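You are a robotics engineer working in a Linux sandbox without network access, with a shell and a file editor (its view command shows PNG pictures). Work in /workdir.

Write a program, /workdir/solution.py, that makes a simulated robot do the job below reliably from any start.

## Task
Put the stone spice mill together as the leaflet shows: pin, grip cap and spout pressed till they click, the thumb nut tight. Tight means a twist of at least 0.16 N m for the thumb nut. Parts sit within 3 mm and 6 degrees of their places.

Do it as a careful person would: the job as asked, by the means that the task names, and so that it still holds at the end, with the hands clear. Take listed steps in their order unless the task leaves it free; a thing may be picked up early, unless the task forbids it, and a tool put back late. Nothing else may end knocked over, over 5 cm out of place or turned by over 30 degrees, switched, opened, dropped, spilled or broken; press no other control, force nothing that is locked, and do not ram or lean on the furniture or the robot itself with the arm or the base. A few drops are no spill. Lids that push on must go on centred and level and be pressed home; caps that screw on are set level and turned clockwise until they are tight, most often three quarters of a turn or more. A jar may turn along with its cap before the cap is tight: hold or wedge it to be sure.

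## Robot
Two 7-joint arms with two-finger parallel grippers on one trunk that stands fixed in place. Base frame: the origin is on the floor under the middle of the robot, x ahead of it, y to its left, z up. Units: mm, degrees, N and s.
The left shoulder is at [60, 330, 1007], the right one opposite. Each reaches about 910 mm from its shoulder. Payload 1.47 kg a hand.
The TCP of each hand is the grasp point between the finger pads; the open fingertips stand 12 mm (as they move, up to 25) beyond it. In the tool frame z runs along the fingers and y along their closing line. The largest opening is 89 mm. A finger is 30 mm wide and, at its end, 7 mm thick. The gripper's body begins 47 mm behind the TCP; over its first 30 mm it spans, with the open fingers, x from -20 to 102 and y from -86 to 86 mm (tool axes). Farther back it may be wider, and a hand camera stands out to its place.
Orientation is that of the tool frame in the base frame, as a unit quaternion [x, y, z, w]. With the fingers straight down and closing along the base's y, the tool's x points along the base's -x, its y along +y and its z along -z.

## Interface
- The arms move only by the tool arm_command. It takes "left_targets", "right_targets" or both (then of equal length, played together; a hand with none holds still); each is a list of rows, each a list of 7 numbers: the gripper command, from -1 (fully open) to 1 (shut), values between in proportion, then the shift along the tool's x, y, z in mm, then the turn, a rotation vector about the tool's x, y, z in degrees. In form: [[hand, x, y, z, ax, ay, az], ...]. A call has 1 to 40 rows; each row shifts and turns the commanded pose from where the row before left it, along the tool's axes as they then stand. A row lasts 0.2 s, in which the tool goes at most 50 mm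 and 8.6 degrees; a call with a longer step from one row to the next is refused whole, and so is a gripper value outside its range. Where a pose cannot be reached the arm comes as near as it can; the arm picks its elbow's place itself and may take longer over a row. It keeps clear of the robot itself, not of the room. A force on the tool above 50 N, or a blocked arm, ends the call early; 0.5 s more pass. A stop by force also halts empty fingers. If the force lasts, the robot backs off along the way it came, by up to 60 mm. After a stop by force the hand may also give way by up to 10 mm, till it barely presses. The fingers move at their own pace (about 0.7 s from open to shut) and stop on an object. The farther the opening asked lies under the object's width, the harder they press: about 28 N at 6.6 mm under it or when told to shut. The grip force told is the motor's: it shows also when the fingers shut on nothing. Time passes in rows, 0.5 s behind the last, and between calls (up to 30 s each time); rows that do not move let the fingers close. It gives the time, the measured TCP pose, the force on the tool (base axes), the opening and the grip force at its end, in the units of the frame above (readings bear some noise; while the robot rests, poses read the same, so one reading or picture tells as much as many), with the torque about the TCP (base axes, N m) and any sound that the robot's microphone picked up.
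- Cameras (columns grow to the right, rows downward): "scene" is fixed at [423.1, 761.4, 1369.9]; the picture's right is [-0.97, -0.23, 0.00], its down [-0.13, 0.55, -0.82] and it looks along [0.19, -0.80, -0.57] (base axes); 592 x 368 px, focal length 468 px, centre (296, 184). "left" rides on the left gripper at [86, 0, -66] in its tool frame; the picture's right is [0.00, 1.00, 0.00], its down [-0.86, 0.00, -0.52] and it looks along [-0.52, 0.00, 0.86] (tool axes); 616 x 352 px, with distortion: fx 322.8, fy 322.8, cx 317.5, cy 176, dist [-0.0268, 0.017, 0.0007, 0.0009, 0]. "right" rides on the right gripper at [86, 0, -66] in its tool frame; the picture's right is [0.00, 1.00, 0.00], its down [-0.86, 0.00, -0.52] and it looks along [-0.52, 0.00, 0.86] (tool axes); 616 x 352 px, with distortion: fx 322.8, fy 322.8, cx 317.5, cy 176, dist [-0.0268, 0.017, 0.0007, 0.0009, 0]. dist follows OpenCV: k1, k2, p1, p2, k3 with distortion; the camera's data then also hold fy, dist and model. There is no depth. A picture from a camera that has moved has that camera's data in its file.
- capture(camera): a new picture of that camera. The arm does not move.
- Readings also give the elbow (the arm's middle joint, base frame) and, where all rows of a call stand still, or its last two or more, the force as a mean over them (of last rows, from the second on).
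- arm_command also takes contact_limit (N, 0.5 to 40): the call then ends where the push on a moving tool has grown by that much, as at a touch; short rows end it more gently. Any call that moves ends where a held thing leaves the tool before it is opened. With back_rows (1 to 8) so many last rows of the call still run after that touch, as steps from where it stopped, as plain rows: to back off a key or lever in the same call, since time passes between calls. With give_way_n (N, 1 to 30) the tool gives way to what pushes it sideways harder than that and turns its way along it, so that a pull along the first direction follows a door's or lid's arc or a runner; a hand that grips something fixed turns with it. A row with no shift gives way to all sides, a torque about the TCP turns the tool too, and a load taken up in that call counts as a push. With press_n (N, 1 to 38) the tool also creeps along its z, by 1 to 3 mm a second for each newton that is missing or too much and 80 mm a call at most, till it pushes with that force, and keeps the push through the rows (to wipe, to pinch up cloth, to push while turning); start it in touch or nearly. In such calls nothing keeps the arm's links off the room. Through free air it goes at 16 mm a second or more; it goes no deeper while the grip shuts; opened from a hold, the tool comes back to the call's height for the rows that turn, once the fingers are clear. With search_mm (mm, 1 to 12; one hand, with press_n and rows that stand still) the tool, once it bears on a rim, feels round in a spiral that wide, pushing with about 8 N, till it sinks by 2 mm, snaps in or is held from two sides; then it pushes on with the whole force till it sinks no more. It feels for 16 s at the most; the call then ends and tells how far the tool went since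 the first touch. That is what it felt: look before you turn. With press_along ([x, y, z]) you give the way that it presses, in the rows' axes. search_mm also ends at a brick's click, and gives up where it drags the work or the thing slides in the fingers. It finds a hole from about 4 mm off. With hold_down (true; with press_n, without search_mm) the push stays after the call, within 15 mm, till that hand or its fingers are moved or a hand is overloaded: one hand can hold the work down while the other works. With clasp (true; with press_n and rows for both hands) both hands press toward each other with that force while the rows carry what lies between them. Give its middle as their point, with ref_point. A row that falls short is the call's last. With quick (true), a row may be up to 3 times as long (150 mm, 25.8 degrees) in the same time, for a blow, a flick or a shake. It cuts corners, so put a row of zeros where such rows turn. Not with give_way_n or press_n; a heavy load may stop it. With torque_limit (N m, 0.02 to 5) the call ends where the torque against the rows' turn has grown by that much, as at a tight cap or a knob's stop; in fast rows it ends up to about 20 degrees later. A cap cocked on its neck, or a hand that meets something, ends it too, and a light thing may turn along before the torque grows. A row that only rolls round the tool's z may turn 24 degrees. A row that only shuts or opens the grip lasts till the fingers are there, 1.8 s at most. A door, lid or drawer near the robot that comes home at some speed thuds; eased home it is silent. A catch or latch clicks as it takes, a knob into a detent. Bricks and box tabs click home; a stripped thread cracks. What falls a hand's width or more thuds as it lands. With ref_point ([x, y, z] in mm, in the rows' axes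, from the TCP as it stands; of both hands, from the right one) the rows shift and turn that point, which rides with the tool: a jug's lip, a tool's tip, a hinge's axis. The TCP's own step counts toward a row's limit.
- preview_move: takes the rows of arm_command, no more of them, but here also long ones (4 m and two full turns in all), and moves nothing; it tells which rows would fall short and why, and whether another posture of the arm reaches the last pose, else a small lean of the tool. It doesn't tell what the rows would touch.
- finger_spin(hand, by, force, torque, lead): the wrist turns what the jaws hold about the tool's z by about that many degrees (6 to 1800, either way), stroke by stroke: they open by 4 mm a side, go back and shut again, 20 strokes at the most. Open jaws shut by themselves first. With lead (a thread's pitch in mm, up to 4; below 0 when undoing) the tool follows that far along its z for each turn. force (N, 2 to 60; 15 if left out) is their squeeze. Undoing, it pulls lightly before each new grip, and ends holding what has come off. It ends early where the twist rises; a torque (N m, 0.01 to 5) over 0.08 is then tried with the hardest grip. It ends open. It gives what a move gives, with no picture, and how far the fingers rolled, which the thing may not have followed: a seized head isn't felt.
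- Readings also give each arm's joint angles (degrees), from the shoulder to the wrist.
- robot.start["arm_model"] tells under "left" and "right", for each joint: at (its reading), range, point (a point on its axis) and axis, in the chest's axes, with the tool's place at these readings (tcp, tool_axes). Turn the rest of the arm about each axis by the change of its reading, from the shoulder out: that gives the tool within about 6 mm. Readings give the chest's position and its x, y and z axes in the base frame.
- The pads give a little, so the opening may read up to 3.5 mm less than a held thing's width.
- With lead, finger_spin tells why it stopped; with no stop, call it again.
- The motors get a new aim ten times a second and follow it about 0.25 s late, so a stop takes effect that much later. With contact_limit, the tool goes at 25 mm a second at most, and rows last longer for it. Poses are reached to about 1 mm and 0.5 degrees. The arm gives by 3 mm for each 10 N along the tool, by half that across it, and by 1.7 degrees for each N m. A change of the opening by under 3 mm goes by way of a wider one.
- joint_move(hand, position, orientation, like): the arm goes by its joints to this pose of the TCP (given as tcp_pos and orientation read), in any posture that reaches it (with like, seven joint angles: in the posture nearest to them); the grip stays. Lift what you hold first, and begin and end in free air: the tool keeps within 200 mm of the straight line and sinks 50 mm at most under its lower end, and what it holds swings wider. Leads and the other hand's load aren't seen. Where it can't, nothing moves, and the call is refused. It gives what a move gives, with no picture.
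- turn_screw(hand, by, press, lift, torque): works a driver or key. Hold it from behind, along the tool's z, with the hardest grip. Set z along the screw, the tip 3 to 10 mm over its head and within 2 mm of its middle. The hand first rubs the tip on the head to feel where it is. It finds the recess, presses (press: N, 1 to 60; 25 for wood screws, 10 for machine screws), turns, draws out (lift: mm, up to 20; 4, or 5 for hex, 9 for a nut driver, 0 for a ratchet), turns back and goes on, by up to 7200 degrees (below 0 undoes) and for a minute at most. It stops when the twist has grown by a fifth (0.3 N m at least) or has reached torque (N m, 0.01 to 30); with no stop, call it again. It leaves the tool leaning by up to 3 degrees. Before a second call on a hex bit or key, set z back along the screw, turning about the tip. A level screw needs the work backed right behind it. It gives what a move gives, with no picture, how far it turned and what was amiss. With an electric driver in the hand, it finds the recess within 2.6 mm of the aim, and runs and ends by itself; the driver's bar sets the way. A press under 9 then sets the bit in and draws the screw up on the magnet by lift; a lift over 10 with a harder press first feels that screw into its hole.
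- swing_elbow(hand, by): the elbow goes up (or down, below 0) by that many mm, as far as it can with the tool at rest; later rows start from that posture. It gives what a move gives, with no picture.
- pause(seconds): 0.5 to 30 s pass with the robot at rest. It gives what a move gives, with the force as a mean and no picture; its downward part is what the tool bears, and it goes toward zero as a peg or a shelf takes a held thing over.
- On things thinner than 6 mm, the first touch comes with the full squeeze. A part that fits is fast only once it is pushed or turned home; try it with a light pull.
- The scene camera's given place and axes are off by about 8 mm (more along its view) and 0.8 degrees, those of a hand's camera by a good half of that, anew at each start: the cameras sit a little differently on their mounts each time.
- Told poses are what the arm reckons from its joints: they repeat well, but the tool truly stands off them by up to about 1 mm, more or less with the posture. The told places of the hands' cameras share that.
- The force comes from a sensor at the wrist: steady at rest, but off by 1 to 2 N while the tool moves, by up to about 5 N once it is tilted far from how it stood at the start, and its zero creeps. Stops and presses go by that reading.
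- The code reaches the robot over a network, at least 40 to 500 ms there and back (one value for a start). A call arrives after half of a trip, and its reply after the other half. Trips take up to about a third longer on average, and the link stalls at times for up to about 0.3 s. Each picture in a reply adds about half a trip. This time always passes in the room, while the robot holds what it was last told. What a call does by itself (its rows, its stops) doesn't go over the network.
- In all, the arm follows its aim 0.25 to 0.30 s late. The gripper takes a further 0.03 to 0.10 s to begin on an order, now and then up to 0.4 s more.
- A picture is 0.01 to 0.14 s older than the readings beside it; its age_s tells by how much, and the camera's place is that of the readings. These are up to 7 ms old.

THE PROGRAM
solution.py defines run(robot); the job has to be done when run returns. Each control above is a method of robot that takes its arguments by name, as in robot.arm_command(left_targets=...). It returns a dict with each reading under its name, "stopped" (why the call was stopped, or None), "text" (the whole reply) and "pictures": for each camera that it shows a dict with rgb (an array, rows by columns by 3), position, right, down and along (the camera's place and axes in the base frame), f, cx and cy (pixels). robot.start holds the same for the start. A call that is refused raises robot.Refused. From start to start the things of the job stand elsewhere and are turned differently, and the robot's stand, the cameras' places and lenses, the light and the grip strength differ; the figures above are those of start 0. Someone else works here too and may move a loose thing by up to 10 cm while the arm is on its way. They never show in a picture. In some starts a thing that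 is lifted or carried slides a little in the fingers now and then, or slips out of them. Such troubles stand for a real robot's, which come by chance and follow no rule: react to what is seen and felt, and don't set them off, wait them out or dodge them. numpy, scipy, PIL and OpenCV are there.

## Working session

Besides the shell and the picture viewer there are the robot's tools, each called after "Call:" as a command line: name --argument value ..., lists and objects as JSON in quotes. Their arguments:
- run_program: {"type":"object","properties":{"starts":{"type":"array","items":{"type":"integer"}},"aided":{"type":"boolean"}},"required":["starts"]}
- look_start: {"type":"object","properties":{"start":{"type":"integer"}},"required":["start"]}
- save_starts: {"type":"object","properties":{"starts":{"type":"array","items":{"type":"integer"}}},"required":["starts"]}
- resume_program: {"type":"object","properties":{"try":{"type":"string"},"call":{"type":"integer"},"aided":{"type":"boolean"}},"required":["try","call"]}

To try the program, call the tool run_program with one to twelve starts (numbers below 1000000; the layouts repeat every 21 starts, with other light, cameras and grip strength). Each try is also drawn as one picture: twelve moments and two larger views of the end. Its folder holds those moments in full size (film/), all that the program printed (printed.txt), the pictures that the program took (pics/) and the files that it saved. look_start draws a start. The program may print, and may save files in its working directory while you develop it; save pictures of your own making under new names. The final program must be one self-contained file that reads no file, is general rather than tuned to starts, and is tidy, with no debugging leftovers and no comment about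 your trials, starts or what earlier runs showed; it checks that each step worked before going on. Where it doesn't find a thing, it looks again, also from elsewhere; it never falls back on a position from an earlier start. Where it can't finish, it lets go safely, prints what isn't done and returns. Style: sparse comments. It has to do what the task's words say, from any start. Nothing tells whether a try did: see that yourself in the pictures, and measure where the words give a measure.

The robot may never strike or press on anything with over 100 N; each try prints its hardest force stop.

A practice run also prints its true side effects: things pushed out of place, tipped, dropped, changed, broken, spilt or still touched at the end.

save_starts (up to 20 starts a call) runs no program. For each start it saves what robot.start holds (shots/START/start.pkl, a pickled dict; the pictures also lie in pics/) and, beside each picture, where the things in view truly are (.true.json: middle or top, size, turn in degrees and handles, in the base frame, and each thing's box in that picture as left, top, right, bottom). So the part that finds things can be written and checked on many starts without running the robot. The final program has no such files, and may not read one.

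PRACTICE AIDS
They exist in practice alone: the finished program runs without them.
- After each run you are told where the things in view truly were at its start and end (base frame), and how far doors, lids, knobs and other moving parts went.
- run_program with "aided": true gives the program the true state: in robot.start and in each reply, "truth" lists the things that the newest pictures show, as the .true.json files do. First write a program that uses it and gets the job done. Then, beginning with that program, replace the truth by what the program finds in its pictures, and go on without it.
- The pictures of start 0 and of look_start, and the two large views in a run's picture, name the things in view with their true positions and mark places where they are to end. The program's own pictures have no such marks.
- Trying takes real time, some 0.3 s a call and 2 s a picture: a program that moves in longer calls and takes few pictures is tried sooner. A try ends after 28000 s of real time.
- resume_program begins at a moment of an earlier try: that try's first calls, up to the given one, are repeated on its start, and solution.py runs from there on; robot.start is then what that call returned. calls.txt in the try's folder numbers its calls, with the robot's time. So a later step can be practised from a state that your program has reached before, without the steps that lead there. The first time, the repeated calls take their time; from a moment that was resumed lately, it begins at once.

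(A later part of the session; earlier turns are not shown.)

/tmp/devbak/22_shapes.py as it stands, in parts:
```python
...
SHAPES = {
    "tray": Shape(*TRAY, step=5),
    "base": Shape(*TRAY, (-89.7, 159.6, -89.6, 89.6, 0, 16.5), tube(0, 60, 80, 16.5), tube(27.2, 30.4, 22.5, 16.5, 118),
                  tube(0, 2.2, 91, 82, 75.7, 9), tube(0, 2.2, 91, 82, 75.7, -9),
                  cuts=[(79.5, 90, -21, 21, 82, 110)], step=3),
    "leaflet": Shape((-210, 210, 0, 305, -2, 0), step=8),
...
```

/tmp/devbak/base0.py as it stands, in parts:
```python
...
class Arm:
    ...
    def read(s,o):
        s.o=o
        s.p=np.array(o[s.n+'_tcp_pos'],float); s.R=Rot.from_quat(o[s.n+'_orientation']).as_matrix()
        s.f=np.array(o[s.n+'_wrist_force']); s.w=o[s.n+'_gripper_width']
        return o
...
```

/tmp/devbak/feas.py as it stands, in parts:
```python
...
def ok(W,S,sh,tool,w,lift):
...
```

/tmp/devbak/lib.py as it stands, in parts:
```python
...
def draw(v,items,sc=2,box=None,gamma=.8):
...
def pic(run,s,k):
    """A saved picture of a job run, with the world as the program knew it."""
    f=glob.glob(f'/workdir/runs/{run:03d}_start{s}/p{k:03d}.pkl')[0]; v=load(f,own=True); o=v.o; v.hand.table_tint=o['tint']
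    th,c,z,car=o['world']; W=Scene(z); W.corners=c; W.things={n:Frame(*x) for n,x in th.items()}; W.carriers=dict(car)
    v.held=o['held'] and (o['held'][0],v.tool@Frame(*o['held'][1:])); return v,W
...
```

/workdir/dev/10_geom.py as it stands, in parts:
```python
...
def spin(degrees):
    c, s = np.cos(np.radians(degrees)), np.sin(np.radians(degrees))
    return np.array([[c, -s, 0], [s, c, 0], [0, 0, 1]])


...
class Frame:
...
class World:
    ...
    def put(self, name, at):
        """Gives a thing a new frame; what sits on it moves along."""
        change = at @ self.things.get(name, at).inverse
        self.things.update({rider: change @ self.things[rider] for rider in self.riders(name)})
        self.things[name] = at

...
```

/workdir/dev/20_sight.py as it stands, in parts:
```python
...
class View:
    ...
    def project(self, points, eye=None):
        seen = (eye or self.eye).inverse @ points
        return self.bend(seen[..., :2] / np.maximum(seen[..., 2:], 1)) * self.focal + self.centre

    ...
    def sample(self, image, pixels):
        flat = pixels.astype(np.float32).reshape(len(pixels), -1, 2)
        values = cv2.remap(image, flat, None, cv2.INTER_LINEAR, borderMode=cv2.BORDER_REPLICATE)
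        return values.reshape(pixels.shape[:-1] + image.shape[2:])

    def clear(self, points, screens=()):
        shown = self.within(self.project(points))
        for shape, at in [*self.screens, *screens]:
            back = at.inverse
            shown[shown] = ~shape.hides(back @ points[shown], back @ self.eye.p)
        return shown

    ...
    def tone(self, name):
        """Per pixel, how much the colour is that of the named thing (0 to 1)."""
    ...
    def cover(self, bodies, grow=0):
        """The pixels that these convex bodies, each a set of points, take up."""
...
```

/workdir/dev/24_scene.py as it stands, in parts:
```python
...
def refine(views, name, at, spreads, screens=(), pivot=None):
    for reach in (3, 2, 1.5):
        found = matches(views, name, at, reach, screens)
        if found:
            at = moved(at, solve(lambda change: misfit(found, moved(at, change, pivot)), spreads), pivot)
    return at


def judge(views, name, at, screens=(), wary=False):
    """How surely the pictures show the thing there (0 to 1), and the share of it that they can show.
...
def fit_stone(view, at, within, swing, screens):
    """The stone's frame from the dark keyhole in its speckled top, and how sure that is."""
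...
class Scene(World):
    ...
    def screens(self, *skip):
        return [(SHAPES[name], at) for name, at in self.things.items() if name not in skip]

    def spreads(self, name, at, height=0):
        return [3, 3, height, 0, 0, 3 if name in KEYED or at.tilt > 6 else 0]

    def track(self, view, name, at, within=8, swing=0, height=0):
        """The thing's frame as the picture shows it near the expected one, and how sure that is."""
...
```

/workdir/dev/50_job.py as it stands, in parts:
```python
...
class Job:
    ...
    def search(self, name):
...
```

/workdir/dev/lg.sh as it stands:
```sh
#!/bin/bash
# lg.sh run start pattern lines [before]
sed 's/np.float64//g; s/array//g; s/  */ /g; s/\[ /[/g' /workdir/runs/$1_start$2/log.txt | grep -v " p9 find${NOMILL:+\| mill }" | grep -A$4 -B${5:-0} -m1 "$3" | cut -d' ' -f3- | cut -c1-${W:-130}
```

View /tmp/m.png

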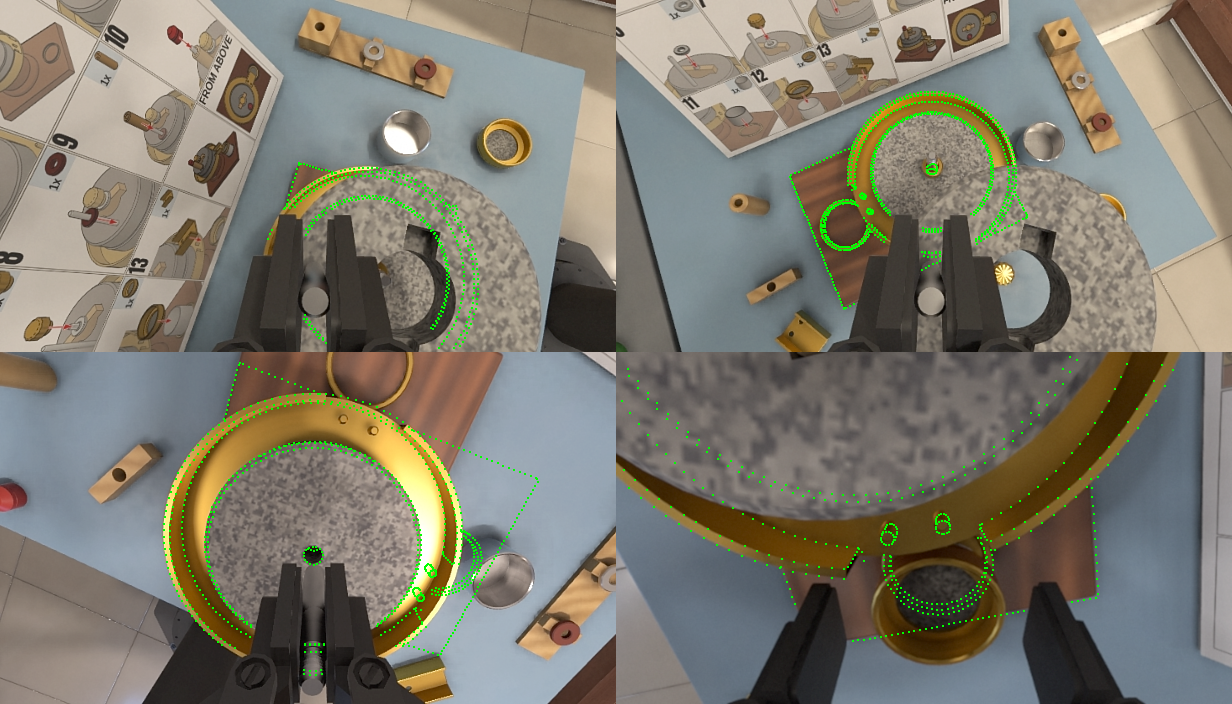

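```bash
cd /workdir/runs; cat > /tmp/st.py <<'EOF'
import re,glob,sys,collections,numpy as np
D=collections.defaultdict(list); P=collections.defaultdict(list)
for f in sorted(sum((glob.glob(f'/workdir/runs/{r}_start*/log.txt') for r in sys.argv[1:]),[])):
    L=open(f).read().split('\n'); tag=f.split('/')[3].replace('_start',':')
    for i,l in enumerate(L):
        m=re.search(r' down (\w+) \[(.*?)\]',l)
        if m:
            v=np.array(m[2].split(),float); D[m[1]].append(v)
            if ' felt' in L[i+1]:
                j=i+1; s=''
                while ' felt' in L[j] or ' pressed' in L[j]: s+=' ->'+re.sub(r'\s+',' ',L[j].split(None,4)[4]).replace('False','').replace('[ ','['); j+=1
                pl=next((x for x in L[j:j+3] if 'placed' in x),'')
                print(tag,m[1],v,s,re.sub(r'\s+',' ',pl.split(']',1)[-1]))
        m=re.search(r' placed (\w+) \[(.*?)\] (\S+)',l)
        if m: P[m[1]].append((float(m[2].split()[2]),float(m[3])))
for n,v in D.items():
    v=np.array(v); p=np.array(P[n] or [(0,0)]); print(n,len(v),'xy sd',v[:,:2].std(0).round(2),'z',np.percentile(v[:,2],[0,10,50,90,100]).round(1),'placed dz',np.percentile(p[:,0],[0,10,50,90,100]).round(1),'sure',np.percentile(p[:,1],[0,10,50]).round(2))
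EOF
python3 /tmp/st.py 017 018 019 | cut -c1-210
```

```text
017:0 nut [0.5 0.  4.8]  ->[0. -0.1 0.2] [-1.2 -0.4 -0.1]   0.48 true[-0.8 0.5 0. ]
017:11 pin [ 0.1  0.2 21.9]  ->[-2.9 -1.7 0.1] [-0.1 0.4 0.5] True  0.44 true[ 0.4 -1.5 -0.5]
017:12 bar [ 0.8 -0.3 22.9]  ->[-0.3 -0. -0. ] [-0.4 0.3 1. ]   0.65 true[-0.5 0. 0.7] yaw0.8
017:14 pin [ 1.1 -0.1 23.2]  ->[-2.7 -1.8 1.1] [-0.7 0.2 0.5] True  0.39 true[-0.2 -1.3 1.2]
017:14 sieve [0.7 0.1 7.4]  ->[-2. -1. -0.5] [0.5 0. 1.2]   0.31 true[-1.2 -2.9 0.9]
017:2 bar [ 0.6 -0.4 22.3]  ->[-0. -0. -0.7] [-0.2 0.5 0.8]   0.74 true[0.3 0.2 0.9] yaw0.3
017:4 spacer [ 1.2 -0.6  3. ]  ->[3.2 -1.4 2.1] [-0.1 0. 0.1]   0.47 true[ 0.3 -0.1 0.9]
017:9 bar [-0.3 -0.1 22.5]  ->[-0.9 0.2 -0.5] [-0.4 0. 1. ]   0.73 true[ 0.2 0.5 -0.3] yaw0.4
017:9 steel [ 0.  -0.2  3.9]  ->[-0.5 -2.9 -0.3] [1.1 1.1 0.6]   0.55 true[-1. -1.1 0.4]
018:16 bar [ 0.8 -0.  23. ]  ->[-0.5 0.3 -0.7] [7.1 -4. 5.3]   0.62 true[-0.5 0.5 0.3] yaw-0.1
018:18 pin [ 0.8  0.  19.2]  ->[0.1 0.1 0. ] [-1.4 -1. -0.2] True  0.51 true[-0.9 -0.4 0.3]
018:18 nut [0.5 0.1 4.1]  ->[0.4 0.1 -0.6] [-2.1 -2.3 -0.7]   0.59 true[-0.8 0. 0.6]
018:18 sieve [ 0.7 -0.   6.6]  ->[-0.9 -1.4 -0.4] [-0.2 -0.6 -0.3]   0.41 true[-0.2 -1.6 0.3]
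018:19 pin [-0.4 -0.3 19.6]  ->[-1. -0.6 0.5] [-1. -0.1 -0.9] True  0.39 true[-0.8 -0.3 0.3]
018:20 bar [-0.2  0.1 22.3]  ->[-0.9 0.6 -0.7] [0.3 -0.8 1.7]   0.74 true[-0.4 0.4 0.7] yaw0.5
018:20 spout [-0.6 -0.2  9.6]  ->[0.2 -0.9 1.2] [-0.2 -0.6 -0.1] True  0.55 true[ 1.2 -0.2 1. ] yaw3.0
018:7 pin [0.1 0.1 7.1]  ->[-1.4 -2.3 1. ] [0.4 0.7 -0.5]  ->12 [-0.6 -1.6 0.6] [-5.2 -3.1 11.7]  ->18 [-0.5 -1.5 0.4] [-6.1 -3.4 16.7]   0.55 true[-0.1 1.5 -0.3] tilt180
018:7 nut [0.6 0.1 4.7]  ->[0.2 0.7 4.5] [-0.1 0.6 8.2]  ->[-0.3 1.1 4.5] [-0.4 0.2 8.2]  ->[-0.6 1.9 4.6] [0. 0. 8.]  
018:7 nut [-0.2  0.2  4.9]  ->[-0.1 0.7 4.8] [-0.1 0.6 7.1]  ->[-0.5 1.2 4.6] [0.4 -0.1 7. ]  ->[-1. 1.6 4.8] [0.3 -0.1 7. ]  
018:7 nut [ 0.3 -0.6  5.6]  ->[-0.5 -0.3 5.4] [-0.2 0.4 8.1]  ->[-1.2 -0. 5.3] [-0.2 0.6 7.7]  ->[-1.1 1.1 5.6] [-0.2 -0.2 8.1]  
018:7 nut [-0.5  0.3  5.4]  ->[0. 0.1 5.2] [-0.2 0.6 8. ]  ->[-0.2 1.3 5.3] [0. 0.1 8. ]  ->[-1.5 2. 5.3] [0.7 -0.3 6.4]  
018:7 nut [ 0.9 -0.6  5.3]  ->[-0.5 2.1 3.9] [-2. 0.3 8.1]  ->[-0.4 2.6 3.8] [-0.2 0.3 8.5]  ->[-1. 3.7 3.8] [0.2 -0.3 7.7]  
018:7 nut [-0.  -0.1  4.9]  ->[1.7 -0.8 3.4] [-0.2 0.8 7.5]  ->[1.6 0.5 3.4] [-0.2 0.4 7.4]  ->[0.4 0.9 3.5] [0.8 0.7 7.6]  
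018:7 nut [0.5 0.2 5.8]  ->[-0.1 0.1 5.5] [0.1 0.7 8.3]  ->[-1. 0.9 5.5] [0.9 -0.2 7.9]  ->[-1.7 1.8 5.5] [0. 0.3 8.2]  
018:7 nut [ 0.2 -0.3  6.8]  ->[0.7 -0.4 5.4] [-0.5 0.8 7.7]  ->[0.8 0.7 5.5] [-0.2 0.8 8.7]  ->[0.8 2.1 5.5] [-0.3 1.5 8.5]  
018:7 nut [-0.1 -0.1  5.6]  ->[0.1 0.1 5.4] [-0.2 0.9 8.4]  ->[0.2 0.8 5.3] [-0.2 1.1 8. ]  ->[-0.2 1.9 5.3] [0.4 0.3 8.3]  
018:7 nut [ 0.3 -0.1  5.4]  ->[0.5 0.7 5.2] [-0.3 0.9 8.2]  ->[0. 0.7 5.2] [-0.2 1.3 8.3]  ->[-0.1 1.8 5.2] [0. 0.7 8.2]  
018:7 nut [ 0.6 -0.4  4.8]  ->[0.6 -0.3 3.3] [-0.1 1.3 7.7]  ->[0.4 0.1 3.2] [-0.1 1.2 8.2]  ->[0.8 1.6 3.5] [-0.3 1.1 7.5]  
018:7 nut [ 0.8 -0.2  3.7]  ->[1. 0.1 3.5] [-0.4 1.1 7.3]  ->[0.7 1.2 3.3] [-0.3 1.2 7. ]  ->[0.5 1.4 3.3] [0. 0.9 8.3]  
018:7 nut [ 0.8 -0.7  5.5]  ->[-1.2 5.3 3.6] [3.4 0.2 6.6]  ->[-1.9 5.5 3.8] [0.2 1.2 8.1]  ->[-2.1 4.8 3.4] [-0.5 1.4 8.8]  
018:7 nut [ 1.2 -0.5  5.5]  ->[-7.1 -1.1 4.1] [6.6 0. 6.1]  ->[2.9 -1.7 3.9] [-4.6 2. 8.9]  ->[3.8 -1.5 3.8] [-0.8 0.9 7.8]  
018:7 nut [ 0.8 -0.7  4.8]  ->[-0.5 -1. 3.5] [2.2 -1.1 6.5]  ->[-0.6 -0.2 3.2] [-0.6 0.6 8.5]  ->[-1. 0.8 3.1] [-0.4 0.1 7.6]  
018:7 nut [ 0.3 -0.3  4.5]  ->[-0.1 -0.8 3.3] [-0.5 0.9 7.6]  ->[-0.3 -1.6 3.5] [-0.8 0.7 7.9]  ->[-0.6 -1.1 3.5] [-0.7 0.7 7.7]  
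018:7 leather [0.6 1.4 5.2]  ->[-3. 6.4 -4.7] [-1. -0.8 -0.1]   0.19 true[-3.8 6.8 -1. ] tilt180
019:22 grip [0.6 0.9 7. ]  ->[4.2 -2.7 -1.8] [-0.1 2.3 8.1]   0.23 true[ 3. -4. 0.]
019:22 sieve [ 0.3 -0.1  7.8]  ->[-1.3 0.3 0.3] [0.5 -0.8 1.2]   0.43 true[-0.7 -1.3 0.2]
019:28 pin [ 0.2  0.  22.9]  ->[2.9 1.5 0.7] [-0.7 1.1 0.9] True  0.57 true[-0.6 -0.9 -0.5]
019:28 bar [ 0.8  0.2 21.9]  ->[0.6 1.3 -1.4] [-0.1 0.6 0.7]   0.59 true[-0.4 -0. 0.2] yaw-0.4
019:28 sieve [ 0.3 -0.6  5.8]  ->[0.3 1.9 -1.8] [3.8 -0.7 6.5]   0.33 true[-1.4 0.1 -0.6]
019:29 leather [ 0.1  0.4 46.8]  ->[-0.3 0.3 -5.3] [0.7 -3. 8.2]   0.48 true[ 0.2 1.3 -0.1]
019:31 grip [-0.3 -0.1 47.2]  ->[-0.2 1.9 -0.9] [1.4 -6.6 7.8]   0.35 true[-1.5 1.5 0.3]
019:31 sieve [0.8 0.4 7. ]  ->[-1.2 -1.3 -0.3] [0.4 0. 0.8]   0.39 true[-1. -2.8 -0.6]
019:36 bar [ 0.1 -0.7 23.3]  ->[-1.1 -1.1 -0. ] [5. 0.4 7.2]   0.59 true[-0.9 -0.3 0.4] yaw0.9
019:36 nut [ 0.6 -0.5  3.7]  ->[-0.6 -0. 1.1] [0.5 -0.6 -0.2]   0.6 true[-0.5 0.1 0.2]
019:37 pin [ 0.4  0.  19.9]  ->[0.2 -0.2 1. ] [0.3 1.2 1.1] True  0.47 true[-0.1 -0.3 -0. ]
019:37 grip [-0.1  0.1  7.8]  ->[0.3 2.3 -0.5] [-4.1 -8.2 8.3]   0.13 true[-0.1 4.4 -0.4]
019:39 spout [ 0.5 -0.3  8.6]  ->[0.2 -1. 1.1] [-0.9 -0.1 0.2] True  0.65 true[-0.3 -0.8 1. ] yaw0.9
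019:40 pin [-0.1 -0.4 21.1]  ->[-1.2 -1.2 0.8] [0.1 0.4 1.3] True  0.42 true[-1.1 -0.3 0. ]
019:40 sieve [ 0.1 -0.8  5.6]  ->[-0.7 1.8 2.4] [-3.2 -4.4 10. ]   0.44 true[-1. -0.1 -2.2] tilt7
019:41 grip [-0.2 -0.3 63.4]  ->[2.1 3.2 -0. ] [-10.6 -2.9 10.8]   0.2 true[2.5 2.1 0.9]
019:41 cap [ 0.2 -0.3 11. ]  ->[2. 3.9 2.2] [0.3 0.3 1.6]  ->12 [1.7 3.6 1. ] [-3.7 1.6 10.3] True  0.13 true[1.3 2.1 1.1]
019:41 spout [ 0.6  0.8 10.1]  ->[-0.1 -1. 0.9] [1.4 1.1 1.4] True  0.48 true[ 1.4 -1.1 0. ] yaw0.8
019:42 steel [ 0.4 -0.3  3.5]  ->[-0.9 -2.1 -0.7] [2. 0.3 1. ]   0.51 true[-0.3 -0.4 -0.1]
pin 28 xy sd [0.45 0.37] z [-0.4  0.4  1.2 21.3 23.2] placed dz [-3.1 -2.8 -1.5  0.6  1.7] sure [0.25 0.34 0.45]
spacer 25 xy sd [0.41 0.35] z [-0.7 -0.4  0.6  1.4  3. ] placed dz [-3.6 -3.1 -1.8  0.6  1.3] sure [0.46 0.48 0.6 ]
stone 25 xy sd [0.57 0.87] z [-0.4 -0.2  0.7  1.8 26.8] placed dz [0. 0. 0. 0. 0.] sure [0. 0. 0.]
bar 25 xy sd [0.41 0.34] z [-2.2 -0.1  1.1 22.7 23.3] placed dz [-1.1 -0.7  0.   1.4  1.4] sure [0.59 0.63 0.7 ]
steel 21 xy sd [0.29 0.39] z [-1.2 -0.9  0.2  2.3  3.9] placed dz [-2.8 -2.   0.6  3.5  4.6] sure [0.47 0.51 0.57]
nut 40 xy sd [0.42 0.28] z [0.1 0.4 1.8 5.5 6.8] placed dz [-0.1  0.3  0.7  1.2  2.3] sure [0.45 0.53 0.58]
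leather 23 xy sd [0.37 0.51] z [-0.7 -0.4  0.2  0.9 46.8] placed dz [-5.2 -4.1 -3.3 -1.6  3.5] sure [0.19 0.39 0.47]
grip 23 xy sd [0.54 0.49] z [-3.3 -2.   0.   7.6 63.4] placed dz [-3.3 -2.8 -0.9  1.4  2.8] sure [0.13 0.24 0.6 ]
cap 21 xy sd [0.5 0.4] z [ 0.4  0.9  1.6  2.5 11. ] placed dz [-2.9 -1.8 -1.6  0.1  2.7] sure [0.13 0.34 0.64]
cup 20 xy sd [0.25 0.3 ] z [-0.5 -0.1  0.8  1.2  1.9] placed dz [-1.  -0.3  0.1  0.6  0.9] sure [0.55 0.57 0.62]
sieve 18 xy sd [0.45 0.55] z [-0.4  0.1  0.6  7.1  7.8] placed dz [-2.4 -1.6 -1.   1.2  1.5] sure [0.31 0.37 0.48]
spout 19 xy sd [0.43 0.47] z [-0.1  0.5  1.1  8.8 10.1] placed dz [-0.6 -0.1  0.5  0.9  1.4] sure [0.46 0.51 0.58]
```

```bash
cd /workdir/dev; for s in 22 41 31; do echo == $s; NOMILL=1 W=110 ./lg.sh 019 $s "held leather" 24 | grep -v "plan\|shut\|pick" | head -14; done; grep -h "on bar" ../runs/01[79]_*/log.txt | sed 's/.*on bar//' | sed 's/true\[.*\]//; s/yaw//' | awk '{printf "%s/%s/%s  ", $1,$2,$3}'
```

```text
== 22
p36 held leather [0. -0. -0.3] 0.5 0.5 true[0. -1.5 -0.1] xy[0.2 0. ] 0.49
p36 on bar -0.4 0.53 true[0.9 -1. 0.4] yaw-0.1
p36 down leather [0.4 0.3 0. ] [0.9 -1.4 0.7] False
p37 placed leather [-0. 0. -3.5] 0.49 true[2.1 -1.7 -0.1]
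p39 held grip [-0. -0. 0.3] 0.4 0.4 true[-0.1 -1.7 0. ] tilt1 xy[-0.1 -0.1] 0.38
p39 on bar -0.6 0.34 true[1.3 -1.8 0.2] yaw-0.0
p39 down grip [0.6 0.9 7. ] [1.8 -3.2 1.1] False
p39 felt [4.2 -2.7 -1.8] [-0.1 2.3 8.1] False
p40 placed grip [-0. -0. -2.9] 0.23 true[3. -4. 0.]
p42 held cap [0. 0.1 -0.4] 0.81 0.74 true[-0. 0.2 -0.6] xy[0.2 -0. ] 0.80
p42 on bar 2.0 0.54 true[0.8 -0.9 0.5] yaw2.0
p42 down cap [0.1 -0.7 2. ] [1.2 -1.1 3.9] False
p42 pressed 12 [0.1 -0.9 0.8] [0.1 -0.5 10.2] True
p43 placed cap [-0. -0.1 -1.6] 0.57 true[0. -1.2 0.7]
== 41
p34 held leather [-0. 0. -0.2] 0.43 0.42 true[-1.6 -0.4 0.1] tilt1 xy[0. 0.2] 0.44
p34 on bar 0.1 0.56 true[-0.7 -0.6 1. ] yaw0.2
p34 down leather [1.1 0.4 -0.3] [0. -1. 0.2] False
p35 placed leather [0. -0. -2.8] 0.47 true[0.4 -0.7 0.5]
p37 held grip [-0. -0. -0.1] 0.51 0.51 true[-0.5 -0.6 -0.2] xy[0.1 -0.1] 0.51
p37 on bar 0.2 0.45 true[-0.5 -1.4 1.2] yaw0.0
p37 down grip [-0.2 -0.3 63.4] [1. -0.2 -1.1] False
p37 felt [2.1 3.2 -0. ] [-10.6 -2.9 10.8] False
p38 placed grip [0. -0. -0.9] 0.2 true[2.5 2.1 0.9]
p40 held cap [-0. 0. -0.2] 0.79 0.78 true[-1. -0.6 -0.2] xy[0. -0.] 0.78
p40 on bar -0.2 0.56 true[1.2 2.3 1. ] yaw-0.0
p40 down cap [0.2 -0.3 11. ] [0.5 0.1 1. ] False
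p40 felt [2. 3.9 2.2] [0.3 0.3 1.6] False
p40 pressed 12 [1.7 3.6 1. ] [-3.7 1.6 10.3] True
== 31
p41 held leather [-0. 0. 0.2] 0.46 0.44 true[-0.4 -2.2 -0.8] xy[-0.2 -0.1] 0.49
p41 on bar -0.1 0.5 true[0.4 -2.5 -1. ] yaw-0.4
p41 down leather [0.9 0.5 0.7] [0.4 0. 0.2] False
p42 placed leather [0. -0. -2.6] 0.46 true[0.7 -2.3 -1.6]
p44 held grip [-0. 0. -0.1] 0.52 0.52 true[-1.9 0. -0.4] xy[-0. 0.1] 0.52
p44 on bar 0.5 0.48 true[-0.1 -0.7 0.6] yaw-0.2
p44 down grip [-0.3 -0.1 47.2] [0.7 -0.2 0.2] False
p44 felt [-0.2 1.9 -0.9] [1.4 -6.6 7.8] False
p45 placed grip [-0. 0.1 2.1] 0.35 true[-1.5 1.5 0.3]
p47 held cap [-0. 0. -0.6] 0.81 0.66 true[-0.9 0. -0.2] xy[0.3 -0.1] 0.78
p47 on bar -1.3 0.5 true[-1.9 0.7 0.7] yaw-1.2
p47 down cap [-0.5 0.7 2.4] [0.1 -0.1 0.8] False
p47 pressed 12 [-0.4 0.8 1. ] [-5.8 3.1 11.4] True
p48 placed cap [0. 0.1 2.7] 0.48 true[-1.2 0.9 0.6]
0.3/0.5/-0.4  0.1/0.42/-0.3  0.2/0.45/-0.3  -0.5/0.46/-1.0  0.4/0.5/-0.8  0.2/0.52/0.1  -0.0/0.51/0.5  -0.0/0.47/0.5  0.2/0.42/0.3  -0.2/0.5/-0.5  -0.1/0.5/-0.6  0.1/0.51/-0.5  0.3/0.5/-0.7  0.8/0.51/-0.6  -0.3/0.48/0.2  -0.7/0.51/0.3  -0.6/0.49/-0.1  0.3/0.51/0.4  0.3/0.46/0.3  0.6/0.53/0.2  -0.4/0.53/-0.1  -0.6/0.34/-0.0  2.0/0.54/2.0  -0.4/0.55/0.3  -0.3/0.44/0.4  -0.2/0.53/0.3  -0.6/0.47/-0.8  -0.0/0.47/0.0  -0.5/0.5/0.2  -0.1/0.5/-0.4  0.5/0.48/-0.2  -1.3/0.5/-1.2  0.2/0.52/-0.0  0.0/0.43/-0.0  -0.0/0.5/0.0  -0.1/0.49/0.0  -0.4/0.44/-0.1  -0.3/0.53/-0.1  -0.3/0.51/-0.3  -0.0/0.54/-0.1  -0.6/0.47/0.1  0.2/0.49/0.2  0.1/0.47/0.2  -0.4/0.53/0.6  -0.3/0.42/0.2  -0.8/0.48/-0.8  0.1/0.56/0.2  0.2/0.45/0.0  -0.2/0.56/-0.0  -0.7/0.53/-0.7  -0.7/0.42/-0.6  -0.3/0.47/-0.6  
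```

```bash
cd /workdir/dev; export OMP_NUM_THREADS=1; cat > t31.py <<'EOF'
from lib import *
pts=np.array([(x,y,16.5) for x in range(98,156,8) for y in range(-82,83,8) if np.hypot(x-118,y)>36],float)
for r,s in [(19,x) for x in (22,28,29,31,34,36,37,38,39,40,41,42)]:
    out=[]
    for k in (1,6):
        v,_=pic(r,s,k); v2,W=pic(r,s,14); 
        # same hand's final mount and tint
        for j in range(10,40):
            u,_=pic(r,s,j)
            if u.hand.name==v.hand.name: v.hand.mount=u.hand.mount; v.hand.table_tint=u.hand.table_tint; break
        at=v2.truth.get('base') or W.things['base']
        if s==31: at=Frame([690,43,730],spin(-90))
        P=at@pts; ok=v.clear(P,[(SHAPES['base'],at)])
        if ok.sum()<10: continue
        t=v.sample(v.tint,v.project(P[ok]))-v.hand.table_tint
        hue=np.degrees(np.arctan2(t[:,1],t[:,0])); ch=np.hypot(*t.T)
        out.append(f'{ok.sum()} hue{np.percentile(hue,[10,50,90]).round()} ch{np.percentile(ch,[10,50,90]).round(2)}')
    print(s,*out)
v,W=pic(19,34,19); at=v.truth['stone']
for k in (17,18,19):
    v,W=pic(19,34,k); body=v.cover([at@b for b in SHAPES['stone'].bodies]); print(judge([v],'stone',at,W.screens('stone')), v.tone('stone')[body].mean(), fit_stone(v,at,2,3,())[1])
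EOF
python3 t31.py
```

```text
22 114 hue[31. 33. 35.] ch[0.59 0.65 0.71]
28 100 hue[31. 33. 36.] ch[0.56 0.62 0.7 ] 114 hue[30. 32. 35.] ch[0.45 0.51 0.68]
29 114 hue[31. 33. 35.] ch[0.57 0.63 0.67] 101 hue[33. 35. 37.] ch[0.66 0.71 0.75]
31 53 hue[31. 34. 49.] ch[0.53 0.62 0.74] 114 hue[32. 34. 37.] ch[0.61 0.67 0.75]
34 114 hue[31. 33. 35.] ch[0.51 0.6  0.67] 19 hue[34. 37. 43.] ch[0.66 0.73 0.77]
36 79 hue[30. 33. 36.] ch[0.52 0.59 0.67] 114 hue[30. 32. 34.] ch[0.49 0.55 0.65]
37 91 hue[30. 32. 37.] ch[0.46 0.55 0.69] 114 hue[33. 36. 38.] ch[0.64 0.7  0.76]
38 102 hue[32. 34. 36.] ch[0.58 0.63 0.7 ] 114 hue[30. 32. 36.] ch[0.49 0.57 0.71]
39 49 hue[30. 34. 51.] ch[0.54 0.63 0.76] 114 hue[31. 34. 37.] ch[0.56 0.63 0.72]
40 51 hue[32. 34. 47.] ch[0.55 0.63 0.73] 114 hue[31. 34. 36.] ch[0.56 0.64 0.72]
41 51 hue[30. 33. 41.] ch[0.55 0.61 0.71] 114 hue[32. 34. 36.] ch[0.59 0.65 0.71]
42 75 hue[30. 33. 44.] ch[0.53 0.6  0.72] 114 hue[32. 35. 37.] ch[0.61 0.66 0.72]
(np.float64(0.35395349770131673), 1) 0.8886106 0.77587885
(np.float64(0.29959349047141043), 1) 0.8897909 0.7813085
(np.float64(0.2676356829817422), 1) 0.8992638 0.7690968
```

```bash
cd /workdir/dev; export OMP_NUM_THREADS=1; cat > t32.py <<'EOF'
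from lib import *
import re
for f in sorted(glob.glob('../runs/01[79]_start*/log.txt')):
    L=open(f).read().split('\n'); r=int(f.split('/')[2][:3]); s=int(f.split('start')[1].split('/')[0])
    i=next((i for i,l in enumerate(L) if ' strokes ' in l),None)
    if i is None: continue
    k=int(L[i+1].split()[2][1:]); v,W=pic(r,s,k)
    F=np.array([np.array(re.search(r'\[(.*?)\]',l)[1].split(),float) for l in L[i:i+14] if ' stroke ' in l and 'False' in l])
    m,q=W.track(v,'base',Frame([*W.things['base'].p[:2],W.table_z],W.things['base'].R),within=10,height=0.5); W.put('base',m)
    n,qn=W.track(v,'nut',W.things['nut'],within=5); t=v.truth.get('nut')
    print(r,s,L[i].split('strokes')[1],f'F{np.hypot(*F[:,:2].T).mean():.1f} mill {q:.2f} true-mill',(t.p-m.p)[:2].round(1),f'nut {qn:.2f} true-nut',(t.p-n.p).round(1))
EOF
python3 t32.py
```

```text
17 0  left 0 54 -56 F3.0 mill 0.79 true-mill [-0.5 -0.4] nut 0.60 true-nut [-0.4  0.  -0.2]
17 12  left 0 54 -56 F2.7 mill 0.78 true-mill [-0.1 -0.8] nut 0.50 true-nut [-0.3 -0.5  1. ]
17 14  left 12 57 -48 F2.8 mill 0.76 true-mill [-0.9 -2. ] nut 0.58 true-nut [-0.3 -1.7  0.9]
17 2  left 0 50 -60 F1.0 mill 0.78 true-mill [ 0.3 -0.5] nut 0.53 true-nut [0.5 0.2 1. ]
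17 4  left 18 26 -49 F3.3 mill 0.81 true-mill [ 0.1 -1.3] nut 0.66 true-nut [ 0.3 -0.7  1.2]
17 5  left 6 55 -50 F5.2 mill 0.77 true-mill [ 0.3 -0.5] nut 0.54 true-nut [0.6 0.1 0.2]
17 6  left 12 47 -53 F2.5 mill 0.81 true-mill [-0.1 -0.7] nut 0.56 true-nut [ 0.1 -0.5 -0.4]
17 9  left 0 54 -56 F1.1 mill 0.81 true-mill [0.8 0.4] nut 0.58 true-nut [ 0.7  0.9 -0.1]
19 22  right 18 52 -48 F3.2 mill 0.84 true-mill [ 1.4 -1.5] nut 0.60 true-nut [ 0.6 -1.3  0.2]
19 28  left 12 10 -90 F3.2 mill 0.78 true-mill [-0.5  1.2] nut 0.61 true-nut [ 0.1  1.5 -0.2]
19 29  right 0 64 -46 F2.6 mill 0.69 true-mill [-0.   0.8] nut 0.58 true-nut [-0.2  1.1  0.4]
19 31  left 0 69 -41 F6.7 mill 0.45 true-mill [-0.6 -2.5] nut 0.59 true-nut [-0.1 -0.5 -0.2]
19 36  left 0 4 -106 F1.5 mill 0.78 true-mill [-0.  -0.4] nut 0.60 true-nut [ 0.5 -0.   0.5]
19 37  left 0 53 -57 F0.6 mill 0.78 true-mill [-0.1  0.2] nut 0.62 true-nut [-0.1  0.7  0.1]
19 38  left 18 6 -84 F2.8 mill 0.79 true-mill [0.1 0.9] nut 0.61 true-nut [0.2 0.8 1.6]
19 39  left 0 54 -56 F2.1 mill 0.84 true-mill [0.1 0.4] nut 0.53 true-nut [0.4 0.7 0.6]
19 40  left 12 50 -55 F3.8 mill 0.75 true-mill [-1.2 -0.8] nut 0.54 true-nut [-0.6 -0.2  0.8]
19 41  left 18 40 -50 F4.6 mill 0.81 true-mill [-0.3 -0.6] nut 0.53 true-nut [-0.4 -0.1  1.2]
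19 42  left 0 54 -56 F2.5 mill 0.82 true-mill [-0.3  0.1] nut 0.59 true-nut [-0.1  0.8  0.5]
```

```bash
cd /workdir/dev; export OMP_NUM_THREADS=1; grep -h " mill \[" ../runs/01[79]_*/log.txt | sed 's/.*mill \[[^]]*\]//' | awk '{print $2}' | python3 -c "
import sys,numpy as np; v=np.array([float(x) for x in sys.stdin]); print(len(v),np.percentile(v,[1,3,5,10,25,50,90]))"; grep "p40 " ../runs/019_start41/log.txt | grep " mill"; cat > t33.py <<'EOF'
from lib import *
ims=[]
for s,k in ((31,35),(41,40)):
    v,W=pic(19,s,k); 
    if v.held: v.screens.append((SHAPES[v.held[0]],v.held[1]))
    m,q=W.track(v,'base',Frame([*W.things['base'].p[:2],W.table_z],W.things['base'].R),within=10,height=0.5); t=v.truth['base']
    m2=refine([v],'base',Frame([*t.p[:2],W.table_z],t.R),W.spreads('base',t,0.5),W.screens('base'))
    print(q,t.p-m.p,judge([v],'base',m2,W.screens('base')),t.p-m2.p)
    ims.append(draw(v,[(SHAPES['base'],m,W.screens('base'))],sc=1))
cv2.imwrite('/tmp/m.png',np.hstack(ims))
EOF
python3 t33.py
```

```text
519 [0.2336 0.4654 0.509  0.57   0.69   0.74   0.79  ]
557s #192 p40  mill [ 0.3 -0.2  0.1] 0.1 0.79 true[-0.9 -0.4  0.9] yaw0.2
0.45067108633472397 [-1.64 -2.66 -0.2 ] (np.float64(0.8293024074196785), 1) [-0.67 -0.2   1.37]
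0.7882705611962612 [-0.87 -0.43  0.91] (np.float64(0.7867787061646874), 1) [-0.87 -0.43  0.91]
```

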